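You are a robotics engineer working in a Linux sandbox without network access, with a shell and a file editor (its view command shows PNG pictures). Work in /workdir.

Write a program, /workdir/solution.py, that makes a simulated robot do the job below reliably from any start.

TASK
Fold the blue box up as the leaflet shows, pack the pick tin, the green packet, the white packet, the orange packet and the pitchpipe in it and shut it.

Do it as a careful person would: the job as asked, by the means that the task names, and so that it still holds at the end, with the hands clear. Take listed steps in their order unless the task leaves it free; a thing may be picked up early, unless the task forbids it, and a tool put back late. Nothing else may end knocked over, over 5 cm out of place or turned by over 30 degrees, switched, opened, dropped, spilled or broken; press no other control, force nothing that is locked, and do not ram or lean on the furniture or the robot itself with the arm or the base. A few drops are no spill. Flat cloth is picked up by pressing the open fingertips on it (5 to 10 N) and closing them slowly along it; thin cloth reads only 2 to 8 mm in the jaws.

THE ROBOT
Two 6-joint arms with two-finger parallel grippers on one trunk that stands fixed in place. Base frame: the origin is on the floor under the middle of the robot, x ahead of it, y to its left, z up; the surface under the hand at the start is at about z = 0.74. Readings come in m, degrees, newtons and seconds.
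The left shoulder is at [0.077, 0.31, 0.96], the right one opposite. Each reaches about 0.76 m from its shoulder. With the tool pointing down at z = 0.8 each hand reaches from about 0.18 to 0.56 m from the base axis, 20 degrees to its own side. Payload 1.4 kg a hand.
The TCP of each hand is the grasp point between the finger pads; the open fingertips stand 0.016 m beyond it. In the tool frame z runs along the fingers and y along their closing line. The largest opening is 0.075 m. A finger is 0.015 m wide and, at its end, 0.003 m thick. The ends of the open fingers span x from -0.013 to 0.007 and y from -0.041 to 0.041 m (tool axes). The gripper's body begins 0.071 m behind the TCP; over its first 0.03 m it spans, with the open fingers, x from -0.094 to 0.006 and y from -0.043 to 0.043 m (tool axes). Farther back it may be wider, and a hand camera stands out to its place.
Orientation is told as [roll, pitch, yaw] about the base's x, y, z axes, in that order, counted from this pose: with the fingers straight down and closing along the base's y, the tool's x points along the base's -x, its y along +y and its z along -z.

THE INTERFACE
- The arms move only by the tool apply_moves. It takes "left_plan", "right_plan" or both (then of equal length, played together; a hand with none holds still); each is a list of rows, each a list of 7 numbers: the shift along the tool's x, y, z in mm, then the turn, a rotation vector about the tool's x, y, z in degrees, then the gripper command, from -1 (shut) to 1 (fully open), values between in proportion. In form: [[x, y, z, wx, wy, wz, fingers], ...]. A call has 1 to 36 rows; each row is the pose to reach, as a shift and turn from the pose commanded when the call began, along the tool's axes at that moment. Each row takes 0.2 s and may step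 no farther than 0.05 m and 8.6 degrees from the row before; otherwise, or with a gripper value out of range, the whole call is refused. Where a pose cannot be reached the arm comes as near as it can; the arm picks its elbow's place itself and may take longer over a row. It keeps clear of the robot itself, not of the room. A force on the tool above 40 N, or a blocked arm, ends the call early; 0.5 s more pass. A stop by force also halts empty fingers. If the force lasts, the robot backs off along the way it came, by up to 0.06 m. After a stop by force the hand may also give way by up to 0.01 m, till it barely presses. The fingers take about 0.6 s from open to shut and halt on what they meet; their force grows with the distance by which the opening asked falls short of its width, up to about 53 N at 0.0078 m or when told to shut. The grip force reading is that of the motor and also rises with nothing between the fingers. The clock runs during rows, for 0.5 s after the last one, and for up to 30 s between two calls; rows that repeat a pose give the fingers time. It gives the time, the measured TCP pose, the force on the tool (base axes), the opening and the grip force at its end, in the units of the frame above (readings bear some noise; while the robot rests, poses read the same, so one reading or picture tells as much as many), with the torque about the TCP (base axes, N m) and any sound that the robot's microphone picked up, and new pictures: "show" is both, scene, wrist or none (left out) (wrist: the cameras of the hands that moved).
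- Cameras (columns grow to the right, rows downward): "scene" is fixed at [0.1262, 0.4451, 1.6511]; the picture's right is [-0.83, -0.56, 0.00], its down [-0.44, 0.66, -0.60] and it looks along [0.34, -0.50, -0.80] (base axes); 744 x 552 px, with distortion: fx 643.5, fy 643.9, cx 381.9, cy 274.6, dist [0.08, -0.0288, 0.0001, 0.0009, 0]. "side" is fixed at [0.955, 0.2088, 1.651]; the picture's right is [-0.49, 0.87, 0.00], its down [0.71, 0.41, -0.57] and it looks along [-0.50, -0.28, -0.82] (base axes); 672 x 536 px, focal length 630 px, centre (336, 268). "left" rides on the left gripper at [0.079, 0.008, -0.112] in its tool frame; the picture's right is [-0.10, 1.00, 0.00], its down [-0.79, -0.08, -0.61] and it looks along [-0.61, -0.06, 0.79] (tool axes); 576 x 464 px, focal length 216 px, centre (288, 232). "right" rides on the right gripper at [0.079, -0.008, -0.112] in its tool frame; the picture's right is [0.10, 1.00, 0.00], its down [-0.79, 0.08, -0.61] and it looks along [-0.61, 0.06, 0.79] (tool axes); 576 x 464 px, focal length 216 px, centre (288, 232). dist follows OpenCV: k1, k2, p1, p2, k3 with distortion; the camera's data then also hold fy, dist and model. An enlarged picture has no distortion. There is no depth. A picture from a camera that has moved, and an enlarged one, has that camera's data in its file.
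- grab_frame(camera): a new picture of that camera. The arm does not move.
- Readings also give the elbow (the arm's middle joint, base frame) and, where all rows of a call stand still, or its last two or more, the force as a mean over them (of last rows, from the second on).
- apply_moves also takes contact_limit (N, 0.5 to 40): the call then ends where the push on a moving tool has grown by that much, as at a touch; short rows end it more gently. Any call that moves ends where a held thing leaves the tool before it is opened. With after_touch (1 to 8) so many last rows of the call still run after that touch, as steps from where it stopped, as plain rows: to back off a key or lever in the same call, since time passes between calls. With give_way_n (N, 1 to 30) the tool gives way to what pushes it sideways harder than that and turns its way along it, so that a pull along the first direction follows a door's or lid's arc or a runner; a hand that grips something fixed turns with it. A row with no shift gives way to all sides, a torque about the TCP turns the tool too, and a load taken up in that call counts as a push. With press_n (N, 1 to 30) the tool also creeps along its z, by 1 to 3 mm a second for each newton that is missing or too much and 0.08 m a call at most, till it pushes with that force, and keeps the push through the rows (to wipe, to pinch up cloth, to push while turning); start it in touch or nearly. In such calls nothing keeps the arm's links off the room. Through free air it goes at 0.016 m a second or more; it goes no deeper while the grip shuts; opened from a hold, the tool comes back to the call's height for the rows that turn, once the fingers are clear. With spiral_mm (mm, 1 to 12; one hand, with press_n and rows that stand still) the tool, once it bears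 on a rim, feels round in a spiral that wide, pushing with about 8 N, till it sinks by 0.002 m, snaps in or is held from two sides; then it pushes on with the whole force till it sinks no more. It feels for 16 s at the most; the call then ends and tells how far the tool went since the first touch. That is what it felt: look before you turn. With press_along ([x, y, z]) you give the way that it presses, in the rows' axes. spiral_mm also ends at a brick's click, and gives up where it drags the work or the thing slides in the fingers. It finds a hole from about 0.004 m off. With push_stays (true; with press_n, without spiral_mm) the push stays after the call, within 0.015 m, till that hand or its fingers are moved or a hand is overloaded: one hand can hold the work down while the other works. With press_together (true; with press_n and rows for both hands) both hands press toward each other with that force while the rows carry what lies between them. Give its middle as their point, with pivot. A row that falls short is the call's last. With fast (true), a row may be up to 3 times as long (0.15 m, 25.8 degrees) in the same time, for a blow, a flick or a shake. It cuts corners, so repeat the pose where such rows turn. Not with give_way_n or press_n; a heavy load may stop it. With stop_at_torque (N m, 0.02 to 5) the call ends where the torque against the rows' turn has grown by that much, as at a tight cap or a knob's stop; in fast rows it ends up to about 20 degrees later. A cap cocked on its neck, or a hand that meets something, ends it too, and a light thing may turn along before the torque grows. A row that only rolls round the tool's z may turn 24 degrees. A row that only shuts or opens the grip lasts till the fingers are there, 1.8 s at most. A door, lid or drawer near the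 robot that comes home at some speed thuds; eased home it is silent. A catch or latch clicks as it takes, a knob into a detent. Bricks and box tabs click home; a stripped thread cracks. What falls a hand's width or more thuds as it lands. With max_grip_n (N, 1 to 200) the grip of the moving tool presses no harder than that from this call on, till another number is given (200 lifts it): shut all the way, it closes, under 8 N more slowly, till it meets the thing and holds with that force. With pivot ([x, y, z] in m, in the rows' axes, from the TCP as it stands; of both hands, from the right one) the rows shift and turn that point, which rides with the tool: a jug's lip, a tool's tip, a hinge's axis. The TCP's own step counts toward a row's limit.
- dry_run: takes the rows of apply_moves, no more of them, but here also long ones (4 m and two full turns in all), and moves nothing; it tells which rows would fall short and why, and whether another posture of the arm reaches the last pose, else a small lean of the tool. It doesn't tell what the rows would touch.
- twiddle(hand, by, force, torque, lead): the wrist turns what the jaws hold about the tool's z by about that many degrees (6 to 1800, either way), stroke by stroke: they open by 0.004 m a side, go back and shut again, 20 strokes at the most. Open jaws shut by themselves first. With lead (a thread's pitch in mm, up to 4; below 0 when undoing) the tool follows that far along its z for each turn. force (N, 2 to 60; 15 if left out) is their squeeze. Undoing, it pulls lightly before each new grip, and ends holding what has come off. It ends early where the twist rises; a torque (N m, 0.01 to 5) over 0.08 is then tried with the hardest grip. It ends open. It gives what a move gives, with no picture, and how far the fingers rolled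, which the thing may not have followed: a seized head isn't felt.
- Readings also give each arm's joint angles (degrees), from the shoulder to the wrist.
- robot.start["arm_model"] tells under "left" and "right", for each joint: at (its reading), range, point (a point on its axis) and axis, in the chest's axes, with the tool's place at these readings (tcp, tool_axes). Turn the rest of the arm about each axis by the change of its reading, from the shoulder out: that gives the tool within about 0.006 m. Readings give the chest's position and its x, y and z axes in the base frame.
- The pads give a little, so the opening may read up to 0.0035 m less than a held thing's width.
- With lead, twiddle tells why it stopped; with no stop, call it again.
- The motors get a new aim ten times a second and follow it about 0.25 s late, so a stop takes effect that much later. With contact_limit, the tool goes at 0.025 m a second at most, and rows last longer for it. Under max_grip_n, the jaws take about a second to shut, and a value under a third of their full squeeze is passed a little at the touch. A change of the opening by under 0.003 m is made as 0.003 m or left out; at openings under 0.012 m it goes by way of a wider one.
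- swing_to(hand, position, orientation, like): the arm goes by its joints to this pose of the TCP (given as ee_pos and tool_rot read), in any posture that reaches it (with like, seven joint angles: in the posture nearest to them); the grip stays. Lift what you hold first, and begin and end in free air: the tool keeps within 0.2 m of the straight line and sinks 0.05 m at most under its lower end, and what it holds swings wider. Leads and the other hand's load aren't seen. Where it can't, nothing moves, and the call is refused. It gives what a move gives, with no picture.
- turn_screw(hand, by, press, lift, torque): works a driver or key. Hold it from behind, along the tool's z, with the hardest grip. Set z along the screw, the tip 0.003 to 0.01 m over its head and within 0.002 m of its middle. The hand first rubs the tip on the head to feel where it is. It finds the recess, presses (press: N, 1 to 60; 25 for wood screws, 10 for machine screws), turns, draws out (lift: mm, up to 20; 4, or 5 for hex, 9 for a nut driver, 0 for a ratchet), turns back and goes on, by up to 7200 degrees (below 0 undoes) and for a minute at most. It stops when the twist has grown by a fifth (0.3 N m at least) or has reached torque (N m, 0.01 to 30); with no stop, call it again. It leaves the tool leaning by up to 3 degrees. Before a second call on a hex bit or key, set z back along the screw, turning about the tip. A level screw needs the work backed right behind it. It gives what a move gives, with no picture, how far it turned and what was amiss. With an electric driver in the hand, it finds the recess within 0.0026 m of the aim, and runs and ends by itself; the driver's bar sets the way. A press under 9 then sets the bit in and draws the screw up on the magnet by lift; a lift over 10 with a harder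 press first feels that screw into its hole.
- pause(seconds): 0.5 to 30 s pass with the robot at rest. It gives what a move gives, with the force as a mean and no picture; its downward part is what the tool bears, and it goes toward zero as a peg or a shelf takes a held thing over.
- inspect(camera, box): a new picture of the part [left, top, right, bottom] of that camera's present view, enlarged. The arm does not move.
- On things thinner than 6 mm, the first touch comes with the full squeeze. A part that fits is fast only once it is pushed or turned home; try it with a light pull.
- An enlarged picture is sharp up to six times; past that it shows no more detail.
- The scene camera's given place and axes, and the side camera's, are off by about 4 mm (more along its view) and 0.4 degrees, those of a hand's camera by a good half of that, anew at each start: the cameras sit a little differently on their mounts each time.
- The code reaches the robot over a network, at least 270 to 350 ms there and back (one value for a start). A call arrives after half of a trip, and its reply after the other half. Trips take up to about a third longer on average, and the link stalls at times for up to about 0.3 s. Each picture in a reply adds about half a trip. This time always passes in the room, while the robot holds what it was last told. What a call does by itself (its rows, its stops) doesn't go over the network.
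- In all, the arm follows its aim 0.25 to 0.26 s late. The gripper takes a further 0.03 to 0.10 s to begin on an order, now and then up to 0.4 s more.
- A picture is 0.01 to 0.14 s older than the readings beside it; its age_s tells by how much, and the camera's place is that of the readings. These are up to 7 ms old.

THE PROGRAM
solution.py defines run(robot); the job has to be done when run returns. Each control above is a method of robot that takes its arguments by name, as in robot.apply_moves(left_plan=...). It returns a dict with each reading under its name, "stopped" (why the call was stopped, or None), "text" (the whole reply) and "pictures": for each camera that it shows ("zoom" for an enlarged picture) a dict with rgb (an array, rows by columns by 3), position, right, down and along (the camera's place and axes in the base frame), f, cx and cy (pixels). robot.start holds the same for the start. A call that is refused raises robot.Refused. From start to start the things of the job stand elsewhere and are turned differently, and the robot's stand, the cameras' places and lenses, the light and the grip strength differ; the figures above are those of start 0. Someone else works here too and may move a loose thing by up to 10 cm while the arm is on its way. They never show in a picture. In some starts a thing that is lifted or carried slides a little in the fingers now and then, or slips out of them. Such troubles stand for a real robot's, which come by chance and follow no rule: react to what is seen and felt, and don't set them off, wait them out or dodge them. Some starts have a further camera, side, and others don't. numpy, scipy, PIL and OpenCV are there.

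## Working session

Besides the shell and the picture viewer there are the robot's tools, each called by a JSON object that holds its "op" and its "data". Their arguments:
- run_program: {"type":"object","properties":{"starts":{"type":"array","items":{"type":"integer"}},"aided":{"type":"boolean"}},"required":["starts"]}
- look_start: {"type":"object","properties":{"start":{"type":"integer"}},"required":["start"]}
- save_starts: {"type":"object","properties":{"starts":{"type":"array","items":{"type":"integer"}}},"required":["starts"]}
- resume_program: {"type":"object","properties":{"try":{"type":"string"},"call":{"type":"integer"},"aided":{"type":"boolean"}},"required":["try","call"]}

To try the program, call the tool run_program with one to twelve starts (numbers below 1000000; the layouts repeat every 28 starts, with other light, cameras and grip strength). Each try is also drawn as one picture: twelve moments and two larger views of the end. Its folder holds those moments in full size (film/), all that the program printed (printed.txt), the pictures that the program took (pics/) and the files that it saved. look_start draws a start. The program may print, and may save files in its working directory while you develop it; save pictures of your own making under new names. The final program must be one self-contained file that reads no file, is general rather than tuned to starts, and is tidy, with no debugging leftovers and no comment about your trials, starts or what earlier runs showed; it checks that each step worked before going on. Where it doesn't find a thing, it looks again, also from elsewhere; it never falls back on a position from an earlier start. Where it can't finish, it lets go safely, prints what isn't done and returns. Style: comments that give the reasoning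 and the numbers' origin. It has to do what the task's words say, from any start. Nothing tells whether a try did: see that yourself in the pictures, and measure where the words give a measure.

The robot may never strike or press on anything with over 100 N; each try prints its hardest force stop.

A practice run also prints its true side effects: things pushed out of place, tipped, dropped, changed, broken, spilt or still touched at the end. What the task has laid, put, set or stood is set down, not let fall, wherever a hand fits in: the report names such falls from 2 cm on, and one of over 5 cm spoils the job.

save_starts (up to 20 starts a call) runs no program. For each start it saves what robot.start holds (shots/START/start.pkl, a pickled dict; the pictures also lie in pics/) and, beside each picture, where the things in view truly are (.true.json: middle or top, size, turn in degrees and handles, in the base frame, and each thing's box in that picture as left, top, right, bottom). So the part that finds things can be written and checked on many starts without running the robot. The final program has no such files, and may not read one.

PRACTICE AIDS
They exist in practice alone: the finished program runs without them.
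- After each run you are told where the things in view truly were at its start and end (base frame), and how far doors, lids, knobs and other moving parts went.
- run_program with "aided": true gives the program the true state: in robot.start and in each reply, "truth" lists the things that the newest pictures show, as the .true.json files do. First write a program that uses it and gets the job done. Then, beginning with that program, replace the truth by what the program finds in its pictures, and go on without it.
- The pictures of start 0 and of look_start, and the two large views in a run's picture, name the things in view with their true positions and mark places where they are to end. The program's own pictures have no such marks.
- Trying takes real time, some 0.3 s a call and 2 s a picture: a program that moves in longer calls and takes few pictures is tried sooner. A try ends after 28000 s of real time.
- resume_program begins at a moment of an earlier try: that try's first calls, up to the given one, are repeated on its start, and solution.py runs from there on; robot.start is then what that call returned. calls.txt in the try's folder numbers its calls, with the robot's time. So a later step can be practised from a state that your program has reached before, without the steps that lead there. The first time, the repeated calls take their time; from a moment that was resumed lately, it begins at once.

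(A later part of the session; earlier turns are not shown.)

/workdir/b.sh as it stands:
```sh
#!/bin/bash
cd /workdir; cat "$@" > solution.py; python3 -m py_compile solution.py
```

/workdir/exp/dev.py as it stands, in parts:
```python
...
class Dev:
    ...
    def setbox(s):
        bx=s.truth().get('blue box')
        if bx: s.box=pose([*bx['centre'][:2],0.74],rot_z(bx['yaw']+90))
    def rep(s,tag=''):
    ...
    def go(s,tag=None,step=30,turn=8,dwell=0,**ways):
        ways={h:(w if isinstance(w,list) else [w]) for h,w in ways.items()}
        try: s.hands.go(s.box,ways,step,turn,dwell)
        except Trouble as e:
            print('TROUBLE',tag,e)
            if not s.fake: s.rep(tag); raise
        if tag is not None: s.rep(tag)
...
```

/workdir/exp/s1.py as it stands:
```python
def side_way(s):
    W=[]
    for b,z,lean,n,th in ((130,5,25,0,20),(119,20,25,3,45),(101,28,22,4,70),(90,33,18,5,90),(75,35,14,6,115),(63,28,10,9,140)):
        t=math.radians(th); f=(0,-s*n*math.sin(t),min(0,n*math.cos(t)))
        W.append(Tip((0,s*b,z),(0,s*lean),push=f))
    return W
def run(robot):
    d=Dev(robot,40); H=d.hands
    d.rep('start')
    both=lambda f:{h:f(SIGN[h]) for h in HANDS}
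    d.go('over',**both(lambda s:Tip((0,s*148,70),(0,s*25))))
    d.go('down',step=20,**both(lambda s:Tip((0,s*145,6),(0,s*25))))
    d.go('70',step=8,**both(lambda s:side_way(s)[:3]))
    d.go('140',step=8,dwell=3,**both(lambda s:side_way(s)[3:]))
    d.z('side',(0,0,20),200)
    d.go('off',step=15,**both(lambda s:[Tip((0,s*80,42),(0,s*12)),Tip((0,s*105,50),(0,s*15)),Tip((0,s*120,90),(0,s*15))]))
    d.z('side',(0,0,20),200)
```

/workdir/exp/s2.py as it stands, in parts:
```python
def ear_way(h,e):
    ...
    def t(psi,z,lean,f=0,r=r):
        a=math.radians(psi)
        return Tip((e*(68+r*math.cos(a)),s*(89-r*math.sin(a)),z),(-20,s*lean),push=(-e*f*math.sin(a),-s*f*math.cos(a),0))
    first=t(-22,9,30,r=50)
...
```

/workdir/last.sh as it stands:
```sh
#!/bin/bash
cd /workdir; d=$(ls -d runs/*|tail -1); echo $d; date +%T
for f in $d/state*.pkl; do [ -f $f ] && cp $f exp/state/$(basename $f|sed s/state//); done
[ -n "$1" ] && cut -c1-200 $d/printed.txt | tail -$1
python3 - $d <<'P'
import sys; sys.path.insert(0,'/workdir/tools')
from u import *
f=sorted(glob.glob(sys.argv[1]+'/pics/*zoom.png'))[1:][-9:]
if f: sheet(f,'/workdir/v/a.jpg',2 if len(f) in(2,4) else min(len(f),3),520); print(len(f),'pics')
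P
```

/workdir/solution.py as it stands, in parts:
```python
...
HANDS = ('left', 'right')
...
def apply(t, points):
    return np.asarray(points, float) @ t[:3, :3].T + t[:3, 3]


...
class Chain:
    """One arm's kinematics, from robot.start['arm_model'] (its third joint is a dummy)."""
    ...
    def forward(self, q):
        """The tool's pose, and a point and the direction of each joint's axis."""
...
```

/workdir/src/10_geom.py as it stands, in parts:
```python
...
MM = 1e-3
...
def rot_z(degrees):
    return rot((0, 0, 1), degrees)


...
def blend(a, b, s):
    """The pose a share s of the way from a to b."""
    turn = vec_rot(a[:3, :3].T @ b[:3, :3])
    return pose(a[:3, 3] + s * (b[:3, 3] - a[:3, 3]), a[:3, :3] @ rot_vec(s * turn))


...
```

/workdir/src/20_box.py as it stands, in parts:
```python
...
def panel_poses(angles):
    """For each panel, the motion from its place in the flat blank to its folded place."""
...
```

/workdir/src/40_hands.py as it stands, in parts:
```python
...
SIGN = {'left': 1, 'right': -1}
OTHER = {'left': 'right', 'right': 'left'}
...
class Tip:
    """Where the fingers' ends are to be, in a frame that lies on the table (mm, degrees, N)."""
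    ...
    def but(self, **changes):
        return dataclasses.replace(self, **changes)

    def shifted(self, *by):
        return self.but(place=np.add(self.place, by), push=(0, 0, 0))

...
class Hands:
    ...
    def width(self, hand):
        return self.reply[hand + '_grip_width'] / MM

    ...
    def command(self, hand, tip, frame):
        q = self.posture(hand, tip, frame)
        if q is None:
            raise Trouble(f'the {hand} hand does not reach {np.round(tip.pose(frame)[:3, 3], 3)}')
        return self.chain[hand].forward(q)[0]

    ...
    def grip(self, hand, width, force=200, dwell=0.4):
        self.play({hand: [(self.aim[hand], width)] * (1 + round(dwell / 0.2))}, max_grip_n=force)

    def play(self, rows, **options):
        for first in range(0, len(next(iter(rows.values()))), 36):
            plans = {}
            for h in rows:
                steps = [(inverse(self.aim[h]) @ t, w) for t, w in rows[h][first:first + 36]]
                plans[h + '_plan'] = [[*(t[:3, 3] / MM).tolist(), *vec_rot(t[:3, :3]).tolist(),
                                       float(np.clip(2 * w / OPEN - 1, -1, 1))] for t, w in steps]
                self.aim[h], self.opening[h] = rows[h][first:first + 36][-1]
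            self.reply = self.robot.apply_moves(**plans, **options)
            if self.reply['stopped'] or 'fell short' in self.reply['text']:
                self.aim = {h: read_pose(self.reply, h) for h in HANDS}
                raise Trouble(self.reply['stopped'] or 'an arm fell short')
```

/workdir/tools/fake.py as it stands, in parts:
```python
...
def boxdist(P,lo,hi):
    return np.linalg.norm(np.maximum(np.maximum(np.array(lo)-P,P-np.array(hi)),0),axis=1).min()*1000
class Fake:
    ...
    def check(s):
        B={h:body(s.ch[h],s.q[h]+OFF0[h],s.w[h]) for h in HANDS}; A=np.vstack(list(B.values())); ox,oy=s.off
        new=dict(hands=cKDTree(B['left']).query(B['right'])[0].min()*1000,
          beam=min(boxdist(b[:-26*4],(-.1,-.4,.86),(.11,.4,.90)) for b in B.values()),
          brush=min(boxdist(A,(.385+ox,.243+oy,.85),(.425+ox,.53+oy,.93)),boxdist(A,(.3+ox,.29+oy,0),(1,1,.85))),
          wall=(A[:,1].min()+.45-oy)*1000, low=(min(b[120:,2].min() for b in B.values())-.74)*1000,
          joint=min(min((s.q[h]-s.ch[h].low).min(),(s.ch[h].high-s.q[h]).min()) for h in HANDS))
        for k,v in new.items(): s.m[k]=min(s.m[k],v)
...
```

{"op": "resume_program", "data": {"try": "runs/028_start0", "call": 47}}

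```text
start 0: the program ran to its end; ended at 137 s after 65 calls; force stops 0; side effects: none; picture: runs/033_start0/film.png
truly, at the start (base frame, m): blue box middle [0.43, -0.06, 0.741], turned -85.0 degrees; pick tin middle [0.619, 0.153, 0.748], turned -83.0 degrees; blue box inside top [0.432, -0.06, 0.743], turned -85.0 degrees; green packet middle [0.54, 0.152, 0.749], turned 97.0 degrees; white packet middle [0.37, 0.199, 0.748], turned 78.0 degrees; orange packet middle [0.446, -0.323, 0.75], turned 163.0 degrees; pitchpipe middle [0.589, -0.294, 0.748], turned -115.0 degrees; hand brush middle [0.405, 0.385, 0.889], turned -88.0 degrees; blue box right front ear middle [0.344, -0.178, 0.741], turned to -0.0 degrees (shut 90.0, open 0.0); blue box wall top middle [0.309, -0.071, 0.741], turned to -0.0 degrees (shut 90.0, open 0.0); blue box inner wall middle [0.282, -0.074, 0.741], turned to 0.0 degrees (shut 90.0, open 0.0); blue box front wall middle [0.336, -0.069, 0.741], turned to -0.0 degrees (shut 90.0, open 0.0); blue box right side middle [0.441, -0.169, 0.741], turned to 0.0 degrees (shut 90.0, open 0.0); sponge middle [0.402, 0.675, 0.866]; blue box left front ear middle [0.323, 0.041, 0.741], turned to -0.0 degrees (shut 90.0, open 0.0); blue box left side middle [0.42, 0.05, 0.741], turned to 0.0 degrees (shut 90.0, open 0.0)
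truly, at the end (base frame, m): blue box middle [0.432, -0.081, 0.742], turned -84.0 degrees; pick tin middle [0.619, 0.153, 0.748], turned -83.0 degrees; blue box inside top [0.434, -0.081, 0.743], turned -84.0 degrees; green packet middle [0.54, 0.152, 0.749], turned 97.0 degrees; white packet middle [0.37, 0.199, 0.748], turned 78.0 degrees; orange packet middle [0.446, -0.323, 0.75], turned 163.0 degrees; pitchpipe middle [0.589, -0.294, 0.748], turned -115.0 degrees; blue box left side middle [0.423, 0.01, 0.765], turned to 77.8 degrees (shut 90.0, open 0.0); blue box left back ear middle [0.517, 0.02, 0.764], turned to -1.1 degrees (shut 90.0, open 0.0); blue box left front ear middle [0.326, 0.001, 0.764], turned to -1.1 degrees (shut 90.0, open 0.0); blue box right side middle [0.442, -0.174, 0.764], turned to 73.5 degrees (shut 90.0, open 0.0); blue box right front ear middle [0.345, -0.183, 0.764], turned to 0.3 degrees (shut 90.0, open 0.0); blue box right back ear middle [0.536, -0.164, 0.764], turned to 0.3 degrees (shut 90.0, open 0.0); blue box back wall middle [0.527, -0.071, 0.742], turned to -0.0 degrees (shut 90.0, open 0.0); blue box front wall middle [0.337, -0.09, 0.742], turned to 0.0 degrees (shut 90.0, open 0.0); blue box wall top middle [0.311, -0.093, 0.742], turned to 0.0 degrees (shut 90.0, open 0.0)
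truly, parts that move: blue box right front ear turns from 90 (shut) to 0 (open) degrees: -0 at the start, -0 to 0.3 on the way, 0.3 at the end; blue box wall top turns from 90 (shut) to 0 (open) degrees: -0 at the start, -0 to -0 on the way, 0 at the end; blue box inner wall turns from 90 (shut) to 0 (open) degrees: 0 at the start, 0 to 0 on the way, 0 at the end; blue box front wall turns from 90 (shut) to 0 (open) degrees: -0 at the start, -0 to -0 on the way, 0 at the end; blue box right side turns from 90 (shut) to 0 (open) degrees: 0 at the start, 0 to 73.5 on the way, 73.5 at the end; blue box left front ear turns from 90 (shut) to 0 (open) degrees: -0 at the start, -1.1 to -0 on the way, -1.1 at the end; blue box left side turns from 90 (shut) to 0 (open) degrees: 0 at the start, 0 to 77.8 on the way, 77.8 at the end; blue box left back ear turns from 90 (shut) to 0 (open) degrees: -1.1 at the start, -1.1 to -1.1 on the way, -1.1 at the end
```

```bash
cd /workdir; d=$(ls -d runs/*|tail -1); python3 - $d <<'E'
import pickle,sys
o=pickle.load(open(sys.argv[1]+'/dry.pkl','rb')); print(len(o))
for x in o[:4]: print(x[:5],x[5][0],x[5][-1],x[7][:700],'\n')
E
```

```text
64
('left', 20, 9, (0, 0), 0) 400.0 136.0 left hand would fall short: row 31, 32, 33, 34 (row 31: the arm would meet the robot's body; short by 0.009 m and 0.0 degrees; no clear posture reaches the last pose from here) 

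('left', 20, 9, (-20, 0), 0) 400.0 136.0 left hand would fall short: row 14, 15, 16, 17, 18, 19, 20, 21, 22, 23, 24, 25, 26, 27, 28, 29, 30, 31, 32, 33, 34 (row 14: the arm would meet the robot's body; short by 0.007 m and 0.0 degrees; no clear posture reaches the last pose from here) 

('left', 20, 9, (-20, 30), 0) 400.0 136.0 left hand would fall short: row 14, 15, 16, 17, 18, 19, 20, 21, 22, 23, 24, 25, 26, 27, 28, 29, 30, 31, 32, 33, 34 (row 14: the arm would meet the robot's body; short by 0.006 m and 0.0 degrees; no clear posture reaches the last pose from here) 

('left', 20, 9, (-40, 0), 0) 400.0 192.0 left hand would fall short: row 11, 12, 13, 14, 15, 16, 17, 18, 19, 20, 21, 22, 23, 24, 25, 26, 27 (row 11: the arm would meet the robot's body; short by 0.007 m and 0.0 degrees; no clear posture reaches the last pose from here) 
```

```bash
cd /workdir; cat > exp/t_dry.py <<'E'
import pickle,sys,re
sys.path.insert(0,'/workdir')
from solution import *
st=pickle.load(open('shots/0/start.pkl','rb')); CH={h:Chain(st,h) for h in HANDS}
o=pickle.load(open('runs/033_start0/dry.pkl','rb'))
for h,y,z,lean,yaw,xs,qs,txt in o:
    m=re.search(r'\(row (\d+): ([^;]*); short by ([\d.]+) m',txt)
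    if not m: print(h,y,z,lean,yaw,'ok to',xs[-1],txt[:40]); continue
    k=int(m[1])-1; x=xs[k]+float(m[3])*1000; q=(qs[k]+qs[max(k-1,0)])/2
    T,p,ax=CH[h].forward(q); cam=apply(T,[.079,0,-.112])
    print(h[0],y,z,lean,yaw,'x',round(x),m[2][-12:],'cam',(cam*1000).round().astype(int),'J5',(p[4]*1000).round().astype(int),'J4',(p[3]*1000).round().astype(int),'q',q.round().astype(int))
E
python3 exp/t_dry.py
```

```text
l 20 9 (0, 0) 0 x 169 robot's body cam [ 89  20 881] J5 [233 -15 930] J4 [ 215   18 1005] q [ 61  30 121  31  88  61]
l 20 9 (-20, 0) 0 x 303 robot's body cam [185  22 845] J5 [310  -9 942] J4 [ 277   33 1007] q [ 51  33 115  21 104  49]
l 20 9 (-20, 30) 0 x 302 robot's body cam [186  68 831] J5 [311  93 930] J4 [254 140 970] q [ 40  27 140 -20  81  48]
l 20 9 (-40, 0) 0 x 327 robot's body cam [184  23 797] J5 [268 -10 931] J4 [232  44 984] q [ 56  31 126   0 121  49]
l 20 9 (0, 0) 90 x 203 robot's body cam [200 100 878] J5 [218 -60 930] J4 [ 203  -26 1005] q [ 66  35 112  35  88 -24]
l 20 9 (-25, 0) 90 x 241 robot's body cam [187  99 866] J5 [178 -62 918] J4 [163 -17 987] q [ 72  34 119  21 112 -20]
l 20 9 (-45, 0) 90 x 305 robot's body cam [216  99 840] J5 [192 -61 888] J4 [171  -5 947] q [ 70  40 121   2 130 -27]
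l 20 60 (0, 0) 0 x 171 robot's body cam [ 89  20 933] J5 [233 -14 982] J4 [ 215   18 1057] q [ 61  22 118  42  88  61]
l 20 60 (-20, 0) 0 x 189 robot's body cam [ 73  21 897] J5 [188 -17 991] J4 [ 170   26 1060] q [ 68  16 125  33 107  67]
l 20 60 (-20, 30) 0 x 196 robot's body cam [ 81  67 882] J5 [198  84 983] J4 [ 158  146 1022] q [ 57   2 154 -11  91  62]
l 20 60 (-40, 0) 0 x 328 robot's body cam [184  23 849] J5 [268 -10 983] J4 [ 232   45 1036] q [ 56  22 123  11 121  49]
l 20 60 (0, 0) 90 x 181 robot's body cam [184 100 930] J5 [201 -61 981] J4 [ 187  -26 1056] q [ 69  27 110  44  88 -21]
l 20 60 (-25, 0) 90 x 235 robot's body cam [187  99 918] J5 [178 -62 969] J4 [ 163  -17 1039] q [ 72  26 116  31 112 -20]
l 20 60 (-45, 0) 90 x 261 robot's body cam [175  98 892] J5 [147 -63 936] J4 [ 135  -12 1001] q [ 76  30 122  18 132 -18]
l 100 9 (0, 0) 0 x 169 robot's body cam [ 88 100 882] J5 [237  68 930] J4 [ 215   98 1005] q [ 53  19 139  24  88  53]
l 100 9 (-20, 0) 0 x 304 robot's body cam [185 102 845] J5 [314  76 944] J4 [ 272  113 1007] q [ 41  23 132  12 102  40]
l 100 9 (-20, 30) 0 x 303 robot's body cam [185 148 831] J5 [316 180 929] J4 [251 211 972] q [ 25  21 150 -23  73  35]
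l 100 9 (-40, 0) 0 x 328 robot's body cam [184 102 797] J5 [271  75 934] J4 [224 125 981] q [ 47  23 143 -14 117  39]
l 100 9 (0, 0) 90 x 204 robot's body cam [207 179 878] J5 [230  22 930] J4 [ 211   54 1005] q [ 58  24 130  27  88 -31]
l 100 9 (-25, 0) 90 x 242 robot's body cam [186 178 866] J5 [180  19 919] J4 [161  64 986] q [ 67  24 139   9 111 -25]
l 100 9 (-45, 0) 90 x 307 robot's body cam [224 178 839] J5 [203  22 891] J4 [173  80 944] q [ 63  33 141 -16 128 -36]
left 100 9 (0, 0) -90 ok to 352.0 every row is in reach
left 100 9 (-25, 0) -90 ok to 400.0 every row is in reach
l 100 60 (0, 0) 0 x 172 robot's body cam [ 96 100 934] J5 [246  70 982] J4 [ 222   99 1057] q [ 51  10 134  37  88  51]
l 100 60 (-20, 0) 0 x 190 robot's body cam [ 72 101 898] J5 [191  65 993] J4 [ 167  108 1060] q [ 61   2 143  28 106  59]
l 100 60 (-20, 30) 0 x 196 robot's body cam [ 80 147 884] J5 [204 170 984] J4 [ 150  219 1024] q [ 42 -13 167  -7  82  50]
l 100 60 (-40, 0) 0 x 329 robot's body cam [183 102 849] J5 [271  75 986] J4 [ 224  126 1033] q [ 47  11 141   1 117  39]
l 100 60 (0, 0) 90 x 181 robot's body cam [183 179 930] J5 [203  20 982] J4 [ 186   54 1057] q [ 63  14 130  38  88 -27]
l 100 60 (-25, 0) 90 x 235 robot's body cam [186 179 918] J5 [180  19 971] J4 [ 161   65 1039] q [ 67  13 136  23 111 -25]
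l 100 60 (-45, 0) 90 x 263 robot's body cam [174 178 892] J5 [149  17 938] J4 [ 132   71 1000] q [ 73  18 143   5 131 -23]
left 100 60 (0, 0) -90 ok to 352.0 every row is in reach
left 100 60 (-25, 0) -90 ok to 400.0 every row is in reach
r -160 9 (0, 0) 0 x 172 robot's body cam [  95 -157  881] J5 [ 249 -134  929] J4 [ 221 -159 1004] q [ 41  13 148  20  89  42]
r -160 9 (-20, 0) 0 x 306 robot's body cam [ 183 -159  844] J5 [ 316 -141  945] J4 [ 267 -172 1005] q [ 32  17 141   6  99  31]
r -160 9 (-20, 30) 0 x 305 robot's body cam [ 184 -206  832] J5 [ 318 -248  926] J4 [ 251 -261  975] q [ 11  19 154 -19  66  24]
r -160 9 (-40, 0) 0 x 330 robot's body cam [ 182 -159  796] J5 [ 272 -140  936] J4 [ 214 -184  978] q [ 37  18 154 -24 112  31]
r -160 9 (0, 0) 90 x 206 robot's body cam [ 203 -239  877] J5 [233 -85 929] J4 [ 209 -114 1004] q [ 51  17 143  22  89 -38]
r -160 9 (-25, 0) 90 x 245 robot's body cam [ 191 -239  864] J5 [191 -82 921] J4 [ 164 -128  985] q [ 59  16 152   0 110 -32]
r -160 9 (-45, 0) 90 x 311 robot's body cam [ 220 -239  836] J5 [204 -86 893] J4 [ 165 -143  941] q [ 56  29 155 -32 125 -42]
right -160 9 (0, 0) -90 ok to 256.0 every row is in reach
right -160 9 (-25, 0) -90 ok to 312.0 every row is in reach
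r -160 60 (0, 0) 0 x 174 robot's body cam [  95 -158  933] J5 [ 249 -134  982] J4 [ 221 -159 1057] q [ 41   1 144  36  89  42]
r -160 60 (-20, 0) 0 x 193 robot's body cam [  70 -158  897] J5 [ 195 -129  994] J4 [ 162 -171 1060] q [ 52 -11 154  26 104  51]
r -160 60 (-20, 30) 0 x 238 robot's body cam [ 119 -205  885] J5 [ 252 -244  980] J4 [ 185 -263 1027] q [ 16 -12 165  -2  68  28]
r -160 60 (-40, 0) 0 x 331 robot's body cam [ 190 -160  848] J5 [ 281 -141  988] J4 [ 221 -184 1029] q [ 36   4 150  -7 111  30]
r -160 60 (0, 0) 90 x 186 robot's body cam [ 179 -239  929] J5 [205 -83 981] J4 [ 185 -114 1056] q [ 56   3 142  36  89 -33]
r -160 60 (-25, 0) 90 x 230 robot's body cam [ 174 -239  916] J5 [173 -80 972] J4 [ 149 -127 1038] q [ 63   1 150  18 111 -28]
r -160 60 (-45, 0) 90 x 266 robot's body cam [ 171 -238  889] J5 [150 -80 940] J4 [ 127 -136  998] q [ 68   9 157  -4 130 -28]
right -160 60 (0, 0) -90 ok to 256.0 every row is in reach
right -160 60 (-25, 0) -90 ok to 312.0 every row is in reach
r -60 9 (0, 0) 0 x 172 robot's body cam [ 95 -58 880] J5 [242 -27 929] J4 [ 221  -58 1004] q [ 56  25 130  27  89  57]
r -60 9 (-20, 0) 0 x 306 robot's body cam [184 -60 844] J5 [310 -33 942] J4 [ 273  -73 1006] q [ 47  28 124  16 103  46]
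r -60 9 (-20, 30) 0 x 305 robot's body cam [ 184 -106  831] J5 [ 312 -135  929] J4 [ 251 -175  971] q [ 33  24 146 -22  77  43]
r -60 9 (-40, 0) 0 x 329 robot's body cam [183 -60 796] J5 [268 -32 932] J4 [227 -85 982] q [ 52  27 135  -7 119  46]
r -60 9 (0, 0) 90 x 414 he other arm cam [ 400 -143  875] J5 [435   5 929] J4 [ 406  -19 1004] q [ 39  51  82  49  89 -50]
r -60 9 (-25, 0) 90 x 244 robot's body cam [ 191 -139  864] J5 [186  21 918] J4 [168 -25 986] q [ 69  29 129  14 112 -22]
r -60 9 (-45, 0) 90 x 309 robot's body cam [ 221 -139  837] J5 [200  19 889] J4 [175 -38 945] q [ 66  36 132  -8 129 -30]
r -60 60 (0, 0) 0 x 173 robot's body cam [ 95 -58 932] J5 [242 -27 981] J4 [ 221  -59 1056] q [ 56  16 126  39  89  57]
r -60 60 (-20, 0) 0 x 192 robot's body cam [ 71 -59 896] J5 [188 -24 991] J4 [ 168  -67 1060] q [ 65   9 134  30 107  65]
r -60 60 (-20, 30) 0 x 199 robot's body cam [  80 -105  883] J5 [ 200 -126  983] J4 [ 153 -184 1022] q [ 51  -5 162 -11  87  58]
r -60 60 (-40, 0) 0 x 330 robot's body cam [183 -60 848] J5 [268 -32 984] J4 [ 227  -85 1034] q [ 52  16 133   5 119  46]
r -60 60 (0, 0) 90 x 409 he other arm cam [ 400 -143  927] J5 [435   5 980] J4 [ 406  -19 1055] q [ 39  46  78  57  89 -50]
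r -60 60 (-25, 0) 90 x 234 robot's body cam [ 175 -139  916] J5 [168  22 969] J4 [ 153  -23 1038] q [ 71  19 127  27 112 -19]
r -60 60 (-45, 0) 90 x 264 robot's body cam [ 172 -139  890] J5 [146  23 936] J4 [ 132  -30 1000] q [ 75  24 133  11 132 -19]
```

```bash
cd /workdir; python3 - <<'E'
s=open('src/40_hands.py').read()
s=s.replace("'fell short' in","'out of reach' in")
open('src/40_hands.py','w').write(s)
s=open('tools/fake.py').read()
s=s.replace("beam=min(boxdist(b[:-26*4],(-.1,-.4,.86),(.11,.4,.90)) for b in B.values()),","beam=min(min(boxdist(B[h][:170],(-.1,-.5,0),(.158,.5,.85)),boxdist(apply(s.T[h],[[.079,0,-.112]]),(-.1,-.5,0),(.155,.5,.85))-31) for h in HANDS),")
s=s.replace("beam=35","beam=10").replace("low=25","low=12")
open('tools/fake.py','w').write(s)
s=open('exp/s2.py').read()
s=s.replace("(-20,s*lean),push","(-20 if e>0 else -np.clip(8+psi/4,5,22),s*lean),push")
open('exp/s2.py','w').write(s)
E
./b.sh src/10_geom.py src/20_box.py src/40_hands.py exp/dev.py exp/s2.py; python3 tools/fake.py "[((.433,-.086,5),(0,0))]"
```

```text
(0.433, -0.086, 5) (0, 0)
  time 94
```

{"op": "resume_program", "data": {"try": "runs/028_start0", "call": 47, "aided": true}}

```text
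start 0: the program ran to its end; ended at 202 s after 42 calls; force stops 0; side effects: none; picture: runs/034_start0/film.png
truly, at the start (base frame, m): blue box middle [0.43, -0.06, 0.741], turned -85.0 degrees; pick tin middle [0.619, 0.153, 0.748], turned -83.0 degrees; blue box inside top [0.432, -0.06, 0.743], turned -85.0 degrees; green packet middle [0.54, 0.152, 0.749], turned 97.0 degrees; white packet middle [0.37, 0.199, 0.748], turned 78.0 degrees; orange packet middle [0.446, -0.323, 0.75], turned 163.0 degrees; pitchpipe middle [0.589, -0.294, 0.748], turned -115.0 degrees; hand brush middle [0.405, 0.385, 0.889], turned -88.0 degrees; blue box right front ear middle [0.344, -0.178, 0.741], turned to -0.0 degrees (shut 90.0, open 0.0); blue box wall top middle [0.309, -0.071, 0.741], turned to -0.0 degrees (shut 90.0, open 0.0); blue box inner wall middle [0.282, -0.074, 0.741], turned to 0.0 degrees (shut 90.0, open 0.0); blue box front wall middle [0.336, -0.069, 0.741], turned to -0.0 degrees (shut 90.0, open 0.0); blue box right side middle [0.441, -0.169, 0.741], turned to 0.0 degrees (shut 90.0, open 0.0); sponge middle [0.402, 0.675, 0.866]; blue box left front ear middle [0.323, 0.041, 0.741], turned to -0.0 degrees (shut 90.0, open 0.0); blue box left side middle [0.42, 0.05, 0.741], turned to 0.0 degrees (shut 90.0, open 0.0)
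truly, at the end (base frame, m): blue box middle [0.426, -0.072, 0.742], turned -85.0 degrees; pick tin middle [0.619, 0.153, 0.748], turned -83.0 degrees; blue box inside top [0.427, -0.072, 0.743], turned -85.0 degrees; green packet middle [0.54, 0.152, 0.749], turned 97.0 degrees; white packet middle [0.37, 0.199, 0.748], turned 78.0 degrees; orange packet middle [0.446, -0.323, 0.75], turned 163.0 degrees; pitchpipe middle [0.589, -0.294, 0.748], turned -115.0 degrees; blue box right back ear middle [0.499, -0.142, 0.775], turned to 93.8 degrees (shut 90.0, open 0.0); blue box left back ear middle [0.504, 0.007, 0.769], turned to 49.1 degrees (shut 90.0, open 0.0); blue box left side middle [0.417, 0.019, 0.765], turned to 78.2 degrees (shut 90.0, open 0.0); blue box back wall middle [0.52, -0.064, 0.741], turned to 0.1 degrees (shut 90.0, open 0.0); blue box right side middle [0.434, -0.171, 0.762], turned to 58.6 degrees (shut 90.0, open 0.0); blue box right lid wing middle [0.622, -0.155, 0.742], turned to 0.1 degrees (shut 90.0, open 0.0); blue box left front ear middle [0.335, -0.012, 0.77], turned to 56.2 degrees (shut 90.0, open 0.0); blue box lid middle [0.61, -0.056, 0.742], turned to 0.0 degrees (shut 90.0, open 0.0); blue box right front ear middle [0.364, -0.152, 0.777], turned to 88.7 degrees (shut 90.0, open 0.0)
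truly, parts that move: blue box right front ear turns from 90 (shut) to 0 (open) degrees: -0 at the start, -0 to 156 on the way, 88.7 at the end; blue box wall top turns from 90 (shut) to 0 (open) degrees: -0 at the start, -0 to -0 on the way, 0 at the end; blue box inner wall turns from 90 (shut) to 0 (open) degrees: 0 at the start, 0 to 0 on the way, 0 at the end; blue box front wall turns from 90 (shut) to 0 (open) degrees: -0 at the start, -0.4 to 0.1 on the way, -0.4 at the end; blue box right side turns from 90 (shut) to 0 (open) degrees: 0 at the start, 0 to 91.4 on the way, 58.6 at the end; blue box left front ear turns from 90 (shut) to 0 (open) degrees: -0 at the start, -1.1 to 98.5 on the way, 56.2 at the end; blue box left side turns from 90 (shut) to 0 (open) degrees: 0 at the start, 0 to 92.5 on the way, 78.2 at the end; blue box left back ear turns from 90 (shut) to 0 (open) degrees: -1.1 at the start, -1.1 to 105.6 on the way, 49.1 at the end
50 hold  l(1,121,82)w0F(3,-1,-1) r(-37,-27,-0)w0F(3,-2,23) box(-1,5,1)1/0 
51 in  l(-115,109,8)w0F(-2,3,2) r(-36,-32,-0)w0F(2,-2,22)  
52 (2, 5)  l(-107,69,7)w0F(-1,2,0) r(-36,-32,-0)w0F(3,-1,22)   lfe:32 ls:86
53 (5, 7)  l(-91,62,18)w0F(-3,5,-1) r(-36,-32,-0)w0F(2,-1,21)   lfe:70 ls:92
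54 (7, 9)  l(-78,62,20)w0F(-16,3,21) r(-35,-31,-0)w0F(1,-2,22)   lfe:94
55 squeeze  l(-74,66,17)w0F(-18,-2,30) r(-34,-31,-0)w0F(1,-1,22) box(2,-0,1)-1/0  lfe:98
56 off  l(-94,55,68)w0F(0,-1,-2) r(-35,-31,-0)w0F(2,-2,22) box(2,-0,1)-1/0  lfe:56 ls:77
59 hold  l(-94,54,68)w0F(1,0,-2) r(33,-25,-0)w0F(3,0,21)  
60 in  l(116,109,11)w0F(0,1,2) r(33,-22,-0)w0F(1,2,20)  
61 (2, 5)  l(105,67,12)w0F(-1,3,0) r(33,-22,-0)w0F(1,0,20)   lbe:32 ls:88
62 (5, 7)  l(83,50,28)w0F(-4,5,1) r(33,-22,-0)w0F(1,1,20)   lbe:94 ls:91
63 (7, 9)  l(76,52,26)w0F(7,3,12) r(33,-22,-0)w0F(1,0,18)   lbe:105
64 squeeze  l(76,55,25)w0F(5,1,14) r(33,-22,-0)w0F(1,0,21)  
65 off  l(97,58,67)w0F(1,-1,-3) r(32,-22,-0)w0F(2,0,20)   lbe:62 ls:75
71 hold  l(-36,27,-2)w0F(0,3,25) r(-0,-118,83)w0F(2,0,-2)  
72 in  l(-35,28,-1)w0F(-1,3,24) r(-112,-108,9)w0F(0,-2,3)  
73 (2, 5)  l(-35,28,-1)w0F(-1,4,25) r(-106,-61,13)w0F(3,-2,-4)   rfe:41 rs:88
74 (5, 7)  l(-35,28,-1)w0F(-1,3,24) r(-79,-44,28)w0F(-5,-2,2)   rfe:93 rs:85
75 (7, 9)  l(-35,28,-1)w0F(-1,2,24) r(-39,-51,18)w0F(-4,-2,3)   rfe:139 rs:81
76 squeeze  l(-35,28,-1)w0F(1,3,23) r(-31,-70,13)w0F(-2,0,2)   rfe:156 rs:73
77 off  l(-35,28,-1)w0F(-1,3,24) r(-96,-55,69)w0F(0,0,-3)   rfe:89
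80 hold  l(44,23,-3)w0F(-2,-2,24) r(-96,-54,69)w0F(2,0,-2) box(-1,2,5)0/3  lbe:50 back:3 ls:91
81 in  l(45,21,-3)w0F(-3,-1,24) r(116,-108,13)w0F(-5,0,1) box(1,-0,4)0/2 
82 (2, 5)  l(45,20,-3)w0F(-3,-1,23) r(106,-68,12)w0F(6,-3,-3) box(1,-0,4)0/2  rbe:35 rs:91
83 (5, 7)  l(45,20,-3)w0F(-3,-1,24) r(82,-48,30)w0F(6,-1,-2)   rbe:102 back:1 rs:89
84 (7, 9)  l(45,20,-3)w0F(-3,-1,23) r(45,-54,14)w0F(1,0,2)   rbe:145 rs:75 ls:92
85 squeeze  l(45,20,-3)w0F(-4,-1,23) r(35,-71,6)w0F(2,0,1)   rbe:165 rs:69 lbe:48
86 off  l(45,20,-4)w0F(-4,-1,22) r(95,-56,68)w0F(0,0,-2)   rbe:94 rs:59
```

```bash
cd /workdir; ./last.sh
```

```text
runs/034_start0
13:43:28
2 pics
```

```bash
cd /workdir; cat > exp/s2.py <<'E'
def ear_way(h,e):
    s=SIGN[h]; r=44 if e<0 else 41
    def t(psi,z,lean,f=0,r=r):
        a=math.radians(psi)
        return Tip((e*(68+r*math.cos(a)),s*(89-r*math.sin(a)),z),(-16 if e>0 else -np.clip(8+psi/3,5,26),s*lean),push=(-e*f*math.sin(a),-s*f*math.cos(a),0))
    first=t(-22,9,30,r=50)
    return [first.shifted(0,15*s,55),first,t(0,9,30),t(20,10,30,1.5),t(40,12,30,3),t(60,19,24,4),t(80,27,16,4),t(100,32,8,4),t(118,23,0,4),t(135,14,-2,5,38)],[t(115,12,0),t(90,11,8),t(65,11,12),t(45,12,15),t(45,70,15)]
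def hold(d,h,p=(0,50),lean=26,f=22):
    s=SIGN[h]; t=Tip((p[0],s*p[1],3),(-5,s*lean))
    d.go(**{h:[t.shifted(0,0,20)]})
    d.go('hold',step=8,**{h:[t,t.but(push=(0,0,-f))]})
    return t
def run(robot):
    d=Dev(robot,47); H=d.hands
    for h in HANDS:
        o=OTHER[h]; s=SIGN[h]
        d.go(**{o:[Tip((0,-s*60,80),(0,-s*25)),Tip((-20,-s*30,70),(0,-s*26))],h:Tip((0,s*120,85),(-10,s*20))})
        for e in(-1,1):
            W,back=ear_way(h,e)
            t=hold(d,o,(-35 if e<0 else 12,28)); d.setbox()
            d.go('in',**{h:W[:2]})
            for k in ((2,5),(5,7),(7,8),(8,9)):
                d.go(k,step=10,**{h:W[k[0]:k[1]]}); 
            d.go('squeeze',step=10,dwell=3,**{h:W[-1]})
            d.go('off',step=15,**{h:back})
            d.go(**{o:t.shifted(0,0,20)})
        d.go(**{o:t.shifted(0,0,70)})
        d.z('side',(0,0,20),170)
E
./b.sh src/10_geom.py src/20_box.py src/40_hands.py exp/dev.py exp/s2.py; python3 tools/fake.py "[((.433,-.086,5),(0,0))]"
```

```text
(0.433, -0.086, 5) (0, 0)
  time 94
```

{"op": "resume_program", "data": {"try": "runs/028_start0", "call": 47, "aided": true}}

```text
start 0: the program ran to its end; ended at 202 s after 46 calls; force stops 0; side effects: none; picture: runs/035_start0/film.png
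truly, at the start (base frame, m): blue box middle [0.43, -0.06, 0.741], turned -85.0 degrees; pick tin middle [0.619, 0.153, 0.748], turned -83.0 degrees; blue box inside top [0.432, -0.06, 0.743], turned -85.0 degrees; green packet middle [0.54, 0.152, 0.749], turned 97.0 degrees; white packet middle [0.37, 0.199, 0.748], turned 78.0 degrees; orange packet middle [0.446, -0.323, 0.75], turned 163.0 degrees; pitchpipe middle [0.589, -0.294, 0.748], turned -115.0 degrees; hand brush middle [0.405, 0.385, 0.889], turned -88.0 degrees; blue box right front ear middle [0.344, -0.178, 0.741], turned to -0.0 degrees (shut 90.0, open 0.0); blue box wall top middle [0.309, -0.071, 0.741], turned to -0.0 degrees (shut 90.0, open 0.0); blue box inner wall middle [0.282, -0.074, 0.741], turned to 0.0 degrees (shut 90.0, open 0.0); blue box front wall middle [0.336, -0.069, 0.741], turned to -0.0 degrees (shut 90.0, open 0.0); blue box right side middle [0.441, -0.169, 0.741], turned to 0.0 degrees (shut 90.0, open 0.0); sponge middle [0.402, 0.675, 0.866]; blue box left front ear middle [0.323, 0.041, 0.741], turned to -0.0 degrees (shut 90.0, open 0.0); blue box left side middle [0.42, 0.05, 0.741], turned to 0.0 degrees (shut 90.0, open 0.0)
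truly, at the end (base frame, m): blue box middle [0.43, -0.081, 0.741], turned -84.0 degrees; pick tin middle [0.619, 0.153, 0.748], turned -83.0 degrees; blue box inside top [0.431, -0.081, 0.743], turned -84.0 degrees; green packet middle [0.54, 0.152, 0.749], turned 97.0 degrees; white packet middle [0.37, 0.199, 0.748], turned 78.0 degrees; orange packet middle [0.446, -0.323, 0.75], turned 163.0 degrees; pitchpipe middle [0.589, -0.294, 0.748], turned -115.0 degrees; blue box right back ear middle [0.504, -0.144, 0.773], turned to 90.8 degrees (shut 90.0, open 0.0); blue box left side middle [0.42, 0.012, 0.764], turned to 72.3 degrees (shut 90.0, open 0.0); blue box left back ear middle [0.495, -0.006, 0.772], turned to 80.2 degrees (shut 90.0, open 0.0); blue box left front ear middle [0.355, -0.023, 0.773], turned to 89.3 degrees (shut 90.0, open 0.0); blue box back wall middle [0.524, -0.072, 0.741], turned to 0.0 degrees (shut 90.0, open 0.0); blue box right side middle [0.439, -0.176, 0.764], turned to 69.3 degrees (shut 90.0, open 0.0); blue box right lid wing middle [0.627, -0.162, 0.742], turned to 0.1 degrees (shut 90.0, open 0.0); blue box lid middle [0.614, -0.063, 0.742], turned to 0.0 degrees (shut 90.0, open 0.0); blue box front wall middle [0.335, -0.091, 0.742], turned to 0.0 degrees (shut 90.0, open 0.0)
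truly, parts that move: blue box right front ear turns from 90 (shut) to 0 (open) degrees: -0 at the start, -0 to 151.5 on the way, 85.8 at the end; blue box wall top turns from 90 (shut) to 0 (open) degrees: -0 at the start, -0 to -0 on the way, 0 at the end; blue box inner wall turns from 90 (shut) to 0 (open) degrees: 0 at the start, 0 to 0 on the way, 0 at the end; blue box front wall turns from 90 (shut) to 0 (open) degrees: -0 at the start, -0 to -0 on the way, 0 at the end; blue box right side turns from 90 (shut) to 0 (open) degrees: 0 at the start, 0 to 91 on the way, 69.3 at the end; blue box left front ear turns from 90 (shut) to 0 (open) degrees: -0 at the start, -1.1 to 157 on the way, 89.3 at the end; blue box left side turns from 90 (shut) to 0 (open) degrees: 0 at the start, 0 to 89.4 on the way, 72.3 at the end; blue box left back ear turns from 90 (shut) to 0 (open) degrees: -1.1 at the start, -1.1 to 164 on the way, 80.2 at the end
50 hold  l(0,121,83)w0F(1,0,-1) r(-36,-29,0)w0F(2,-2,24) box(-1,5,1)1/0 
51 in  l(-116,109,8)w0F(-2,3,2) r(-36,-34,0)w0F(0,-1,22)  
52 (2, 5)  l(-101,64,9)w0F(-2,2,0) r(-36,-34,0)w0F(1,-1,23)   lfe:43 ls:87
53 (5, 7)  l(-68,48,29)w0F(-3,4,1) r(-36,-34,0)w0F(1,-2,22)   lfe:107
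54 (7, 8)  l(-51,50,34)w0F(-2,1,0) r(-36,-34,0)w0F(0,-2,22)   lfe:124 ls:84
55 (8, 9)  l(-37,56,26)w0F(-3,4,1) r(-36,-34,0)w0F(1,-1,22)   lfe:142
56 squeeze  l(-30,69,15)w0F(-2,3,1) r(-36,-34,0)w0F(1,-2,23)   lfe:157 ls:76
57 off  l(-98,60,66)w0F(-1,1,-1) r(-36,-34,0)w0F(1,-2,23)   lfe:90 ls:74
60 hold  l(-98,59,67)w0F(0,-2,-2) r(10,-29,0)w0F(0,0,21)  
61 in  l(115,107,8)w0F(-5,4,2) r(10,-29,0)w0F(0,0,21)  
62 (2, 5)  l(98,57,12)w0F(1,2,2) r(10,-29,0)w0F(1,1,21)   lbe:53 ls:88
63 (5, 7)  l(70,44,26)w0F(-4,5,1) r(10,-28,0)w0F(0,0,20)   lbe:115
64 (7, 8)  l(55,47,29)w0F(-3,4,0) r(10,-28,0)w0F(1,0,21)   lbe:129 ls:84
65 (8, 9)  l(44,53,21)w0F(-1,1,2) r(10,-28,0)w0F(0,0,20)   lbe:143
66 squeeze  l(35,69,8)w0F(4,-3,-1) r(10,-28,0)w0F(2,0,21)   lbe:164 ls:73
67 off  l(99,61,65)w0F(1,-1,-2) r(10,-28,0)w0F(1,0,20)   lbe:93 ls:70
73 hold  l(-36,32,-1)w0F(-1,5,25) r(1,-118,84)w0F(2,0,0)  
74 in  l(-35,33,-1)w0F(-1,5,25) r(-112,-107,10)w0F(0,-1,2)  
75 (2, 5)  l(-35,32,-1)w0F(0,5,26) r(-102,-58,12)w0F(2,-3,-3)   rfe:49 rs:88
76 (5, 7)  l(-35,32,-1)w0F(-1,4,26) r(-71,-45,29)w0F(-2,0,-3)   rfe:102 rs:84
77 (7, 8)  l(-35,32,-1)w0F(1,4,26) r(-53,-46,36)w0F(-2,-1,1)   rfe:118 rs:79
78 (8, 9)  l(-35,32,-1)w0F(-1,4,25) r(-38,-53,27)w0F(-3,-2,2)   rfe:136
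79 squeeze  l(-35,32,-1)w0F(0,5,25) r(-33,-68,18)w0F(-2,0,2)   rfe:152 rs:73
80 off  l(-34,32,-1)w0F(-1,5,25) r(-97,-58,68)w0F(0,0,-3)   rfe:86 rs:71
83 hold  l(11,32,-2)w0F(-2,4,26) r(-97,-57,69)w0F(0,1,-2)   ls:72 lbe:82
84 in  l(13,31,-2)w0F(-2,3,26) r(116,-107,11)w0F(-7,1,2)  
85 (2, 5)  l(12,31,-2)w0F(-1,4,25) r(99,-58,11)w0F(4,-2,-2)   rbe:63 rs:91
86 (5, 7)  l(12,31,-2)w0F(-1,4,25) r(73,-43,25)w0F(6,0,-1)   rbe:115 lbe:80 rs:88
87 (7, 8)  l(12,31,-2)w0F(-2,5,25) r(57,-47,28)w0F(3,0,0)   rbe:127 rs:80
88 (8, 9)  l(12,31,-2)w0F(-1,3,25) r(45,-55,20)w0F(5,1,-1)   rbe:142 rs:78
89 squeeze  l(12,31,-2)w0F(-2,4,25) r(34,-69,10)w0F(3,1,-2)   rbe:160 rs:73
90 off  l(12,31,-2)w0F(-2,5,25) r(98,-58,66)w0F(0,0,-2)   rbe:91 rs:69
```

```bash
cd /workdir; ./last.sh
```

```text
runs/035_start0
13:48:45
2 pics
```

View /workdir/v/a.jpg

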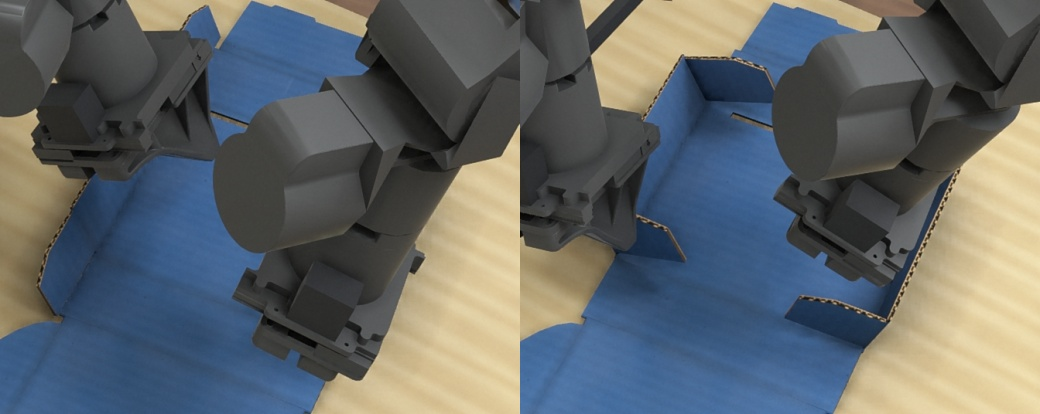

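```bash
cd /workdir; tail -3 runs/035_start0/calls.txt
```

```text
91 199.7 s apply_moves
92 201.0 s apply_moves
93 201.4 s inspect
```

```bash
cd /workdir; ls runs/024_start0; cat exp/e3.py | head -60; cat runs/024_start0/printed.txt | cut -c1-170 | tail -32
```

```text
calls.txt
film
film.png
printed.txt
solution.py
import time,pickle
def run(robot):
    t0=time.time()
    g=X(robot); P=g.P; g.n=6; log=[]
    g.cmd={'left':P('left',[0,145,12],-25),'right':P('right',[0,-30,12],25)}
    g.move(right=P('right',[0,-48,12],30),left=P('left',[0,145,22],-5))
    g.move(right=[P('right',[0,-48,2],30),P('right',[0,-48,2],30,F=(0,0,-22))],step=0.008); g.rep()
    for roll,yaw,at,push in ((-10,0,(0,0,0),12),(-8,-90,(5,0,0),12)):
        print(roll,yaw,push); g.setbox()
        def Q(b,z,f=0,fz=0): return P('left',[0,b,z],roll,0,yaw,F=(0,-f,fz),at=at)
        g.move(left=Q(140,12))
        g.move(left=[Q(136,0,0,-2),Q(132,0,2,-2),Q(132,0,push,-2)],right=[g.cmd['right']]*2+[P('right',[0,-48,2],30,F=(0,push*.6,-22))],step=0.008); g.rep('push')
        for z in (3,6,10,15,22,30):
            g.move(left=Q(132-(47-math.sqrt(47**2-z*z)),z,push,2)); g.rep(z)
            if g.tip('left')[1]<122-z*z/90: break
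        g.w('left')
        if g.ang('left side')>5: break
        g.move(left=Q(140,20),right=P('right',[0,-48,2],30,F=(0,0,-22)))
    print(time.time()-t0)
left side g15 p12,22 bias-5: down z3.2 F14.6 T0.52 | shut w51.6 g9.0 z2.0 F14.3 T-0.1 0.1 | 15: w50.5 g11.3 F21.9 T-0.62 =21.7 | 30: w6.2 g0.0 F9.7 T0.24 =11.3 rest 10.7
left side g25 p15,25 bias-5: down z2.7 F18.8 T0.61 | shut w38.9 g23.2 z2.9 F18.8 T-0.52 15.2 rest 10.5
left side g8 p15,18 bias-6: down z2.8 F19.5 T0.68 | shut w48.3 g5.7 z1.0 F17.7 T0.0 10.6 | 15: w43.2 g16.4 F17.9 T-0.4 =30.4 | 30: w43.2 g10.7 F16.0 T-0.4 =45.3 rest 17.9
right side g25 p15,25 bias-5: down z0.8 F17.0 T-0.57 | shut w43.5 g20.3 z0.2 F16.8 T0.34 0.8 | 15: w43.2 g25.8 F23.3 T0.51 =20.4 | 30: w42.4 g21.2 F20.6 T0.43 =35.2 rest 
right side g15 p12,22 bias-5: down z1.2 F14.5 T-0.52 | shut w44.3 g12.6 z0.3 F13.3 T0.2 11.8 | 15: w43.7 g10.1 F20.7 T0.56 =31.3 | 30: w42.9 g12.5 F19.0 T0.44 =46.4 rest 
122.69108653068542
```

```bash
cd /workdir; tail -32 runs/024_start0/solution.py
```

```text
    _,pts,ax=s.ch[h].forward(q)
    tau=np.cross(ax,Tp[:3,3]-pts)@(s.B[:3,:3]@np.array(F,float))
    return s.ch[h].forward(q-OFF0[h]+np.degrees(tau/KQ))[0]
X.P=PF
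import time
def run(robot):
    t0=time.time()
    g=X(robot); P=g.P; g.n=6
    g.cmd={'left':P('left',[0,145,12],-25),'right':P('right',[0,-30,12],25)}
    g.move(left=[P('left',[-90,190,90],-25),P('left',[-160,290,230],-10)],right=[P('right',[0,-30,40],15),P('right',[0,-30,40],0)],grip={'right':0.92}); 
    def trial(s,grip,p0,p1,bias,top):
        name=('left' if s>0 else 'right')+' side'
        def L(roll,z=3,f=0,w=72,b=66): return P('right',[-20,s*b,z],s*roll,F=(0,0,-f),at=(0,-s*w/2,0))
        g.setbox()
        g.move(right=[L(0,25),L(bias,10)],grip={'right':0.92})
        g.move(right=[L(bias,4),L(bias,4,p0)],step=0.008); o=f"{name} g{grip} p{p0},{p1} bias{bias}: down z{g.tip('right')[2]:.1f} F{g.last['right_ft_force'][2]} T{g.last['right_torque'][0]}"
        r=g.move(grip={'right':-1},hold=2,max_grip_n=grip); w=r['right_grip_width']*1000
        o+=f" | shut w{w:.1f} g{r['right_gripper_force']} z{g.tip('right')[2]:.1f} F{r['right_ft_force'][2]} T{r['right_torque'][0]} {g.ang(name)}"
        b=66+(72-w)/2
        if w>40:
          for ang in top:
            r=g.move(right=L(ang,3,p1,w,b),turn=8)
            o+=f" | {ang}: w{r['right_grip_width']*1000:.1f} g{r['right_gripper_force']} F{r['right_ft_force'][2]} T{r['right_torque'][0]} ={g.ang(name)}"
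            if r['right_grip_width']<0.04: break
        else: ang=0
        g.move(right=L(ang,12,0,w,b),grip={'right':0.92},hold=2); print(o,'rest',g.ang(name))
        g.move(right=L(0,45))
        return g.ang(name) or 0
    for s,pars in ((1,((15,12,22,-5),(25,15,25,-5),(8,15,18,-6))),(-1,((25,15,25,-5),(15,12,22,-5),(8,15,18,-6)))):
        for p in pars:
            if trial(s,*p,(15,30))>15: break
    print(time.time()-t0)
```

```bash
cd /workdir; cat > exp/lib.py <<'E'
def on_panel(name,angles,a,b,off):
    return apply(panel_poses(angles)[name],np.array([a,b,-off])*MM)/MM
def hold(d,h,p=(0,50),lean=26,f=22,yaw=0,la=-5):
    s=SIGN[h]; t=Tip((p[0],s*p[1],3),(la,s*lean),-s*yaw)
    d.go(**{h:[t.shifted(0,0,20)]})
    d.go('hold',step=8,**{h:[t,t.but(push=(0,0,-f))]})
    return t
def plift(d,h,edge,out,yaw,grip=15,p0=13,p1=22,extra=(0,0),top=(15,30),name=None,high=70):
    """edge: point on the panel's free edge; out: outward direction"""
    H=d.hands; out=np.array(out,float); finger=-int(np.sign((rot_z(yaw)[:2,1]@out)))
    def L(roll,z,f=0,w=72,cmd=None):
        p=np.array(edge)+out*(5-72+(72-w)/2)
        return Tip((*p,z),tuple(-roll*out+extra),yaw,w,finger,(0,0,-f))
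    d.go(**{h:[L(0,high),L(-5,12)]})
    d.go('down',step=8,**{h:[L(-5,4),L(-5,4,p0)]})
    H.grip(h,0,grip); d.rep('shut'); w=H.width(h)
    ang=0
    if w>36:
        for ang in top:
            t=L(ang,3,p1,w); H.play({h:[(blend(H.aim[h],H.command(h,t,d.box),k/3),0) for k in(1,2,3)]+[(H.command(h,t,d.box),0)]*(10 if ang==top[-1] else 0)}); d.rep(ang)
            if H.width(h)<36: break
    H.opening[h]=w
    d.go(**{h:L(ang,10,0,w).but(width=72)},dwell=0.4)
    d.go('lifted',**{h:L(ang/2,high)})
E
cat > exp/s3.py <<'E'
def run(robot):
    d=Dev(robot,93); H=d.hands; d.rep('start')
    d.go(left=Tip((0,60,90),(0,26)),right=[Tip((60,-70,100),(-10,-10)),Tip((-100,-40,100),(0,0),60),Tip((-140,-15,80),(0,0),90)])
    plift(d,'right',(-170.7,-15),(-1,0),90)
    d.z('side',(-100,0,20),170)
    d.setbox()
    t=hold(d,'left',(8,30),yaw=30)
    def F(front,curl,lean=-20,w=0,f=0,r=33,off=3):
        p=on_panel('inner',{'front':front,'top':curl/2,'inner':curl/2},-125.3-r,-15,off); a=math.radians(front+curl)
        return Tip(p,(lean,0),90,w,-1,(f*math.sin(a),0,min(0,f*math.cos(a))))
    e=Tip((-182,-15,7),(-18,0),90,0,-1)
    d.go('entry',right=[e.shifted(0,0,50),e])
    d.go('a',step=8,right=[e.but(place=(-168,-15,8)),e.but(place=(-158,-15,32),lean=(-20,0))])
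    d.go('b',step=10,right=[F(35,35,f=2),F(50,40,f=2)]); d.z('side',(-100,0,20),170)
    d.go('c',step=10,right=[F(70,50,f=3),F(88,65,-15,20,f=3)]); d.z('side',(-100,0,20),170)
    d.go('d',step=10,right=[F(92,90,-5,55,f=4)]); d.z('side',(-100,0,20),170)
    d.go('e',step=10,right=[F(92,120,0,52,f=5,off=2)]); d.z('side',(-100,0,20),170)
    d.go('f',step=10,right=[F(92,150,0,32,f=3,off=1)]); d.z('side',(-100,0,20),170)
    d.go('g',step=10,dwell=1,right=[Tip((-68,-15,14),(0,0),90,0)]); d.z('side',(-100,0,20),170)
    d.go('off',right=[Tip((-68,-15,14),(0,0),90,40),Tip((-68,-15,90),(0,0),90,40)]); d.z('side',(-100,0,20),170)
E
./b.sh src/10_geom.py src/20_box.py src/40_hands.py exp/dev.py exp/lib.py exp/s3.py; python3 tools/fake.py "[((.43,-.081,6),(0,0))]"
```

```text
(0.43, -0.081, 6) (0, 0)
  8s down hands:14
  14s lifted hands:13
  18s hold hands:14
  27s c hands:29
  29s d hands:16
  30s e hands:7
  32s f hands:5
  34s g hands:6
  36s off hands:9
  time 36
```

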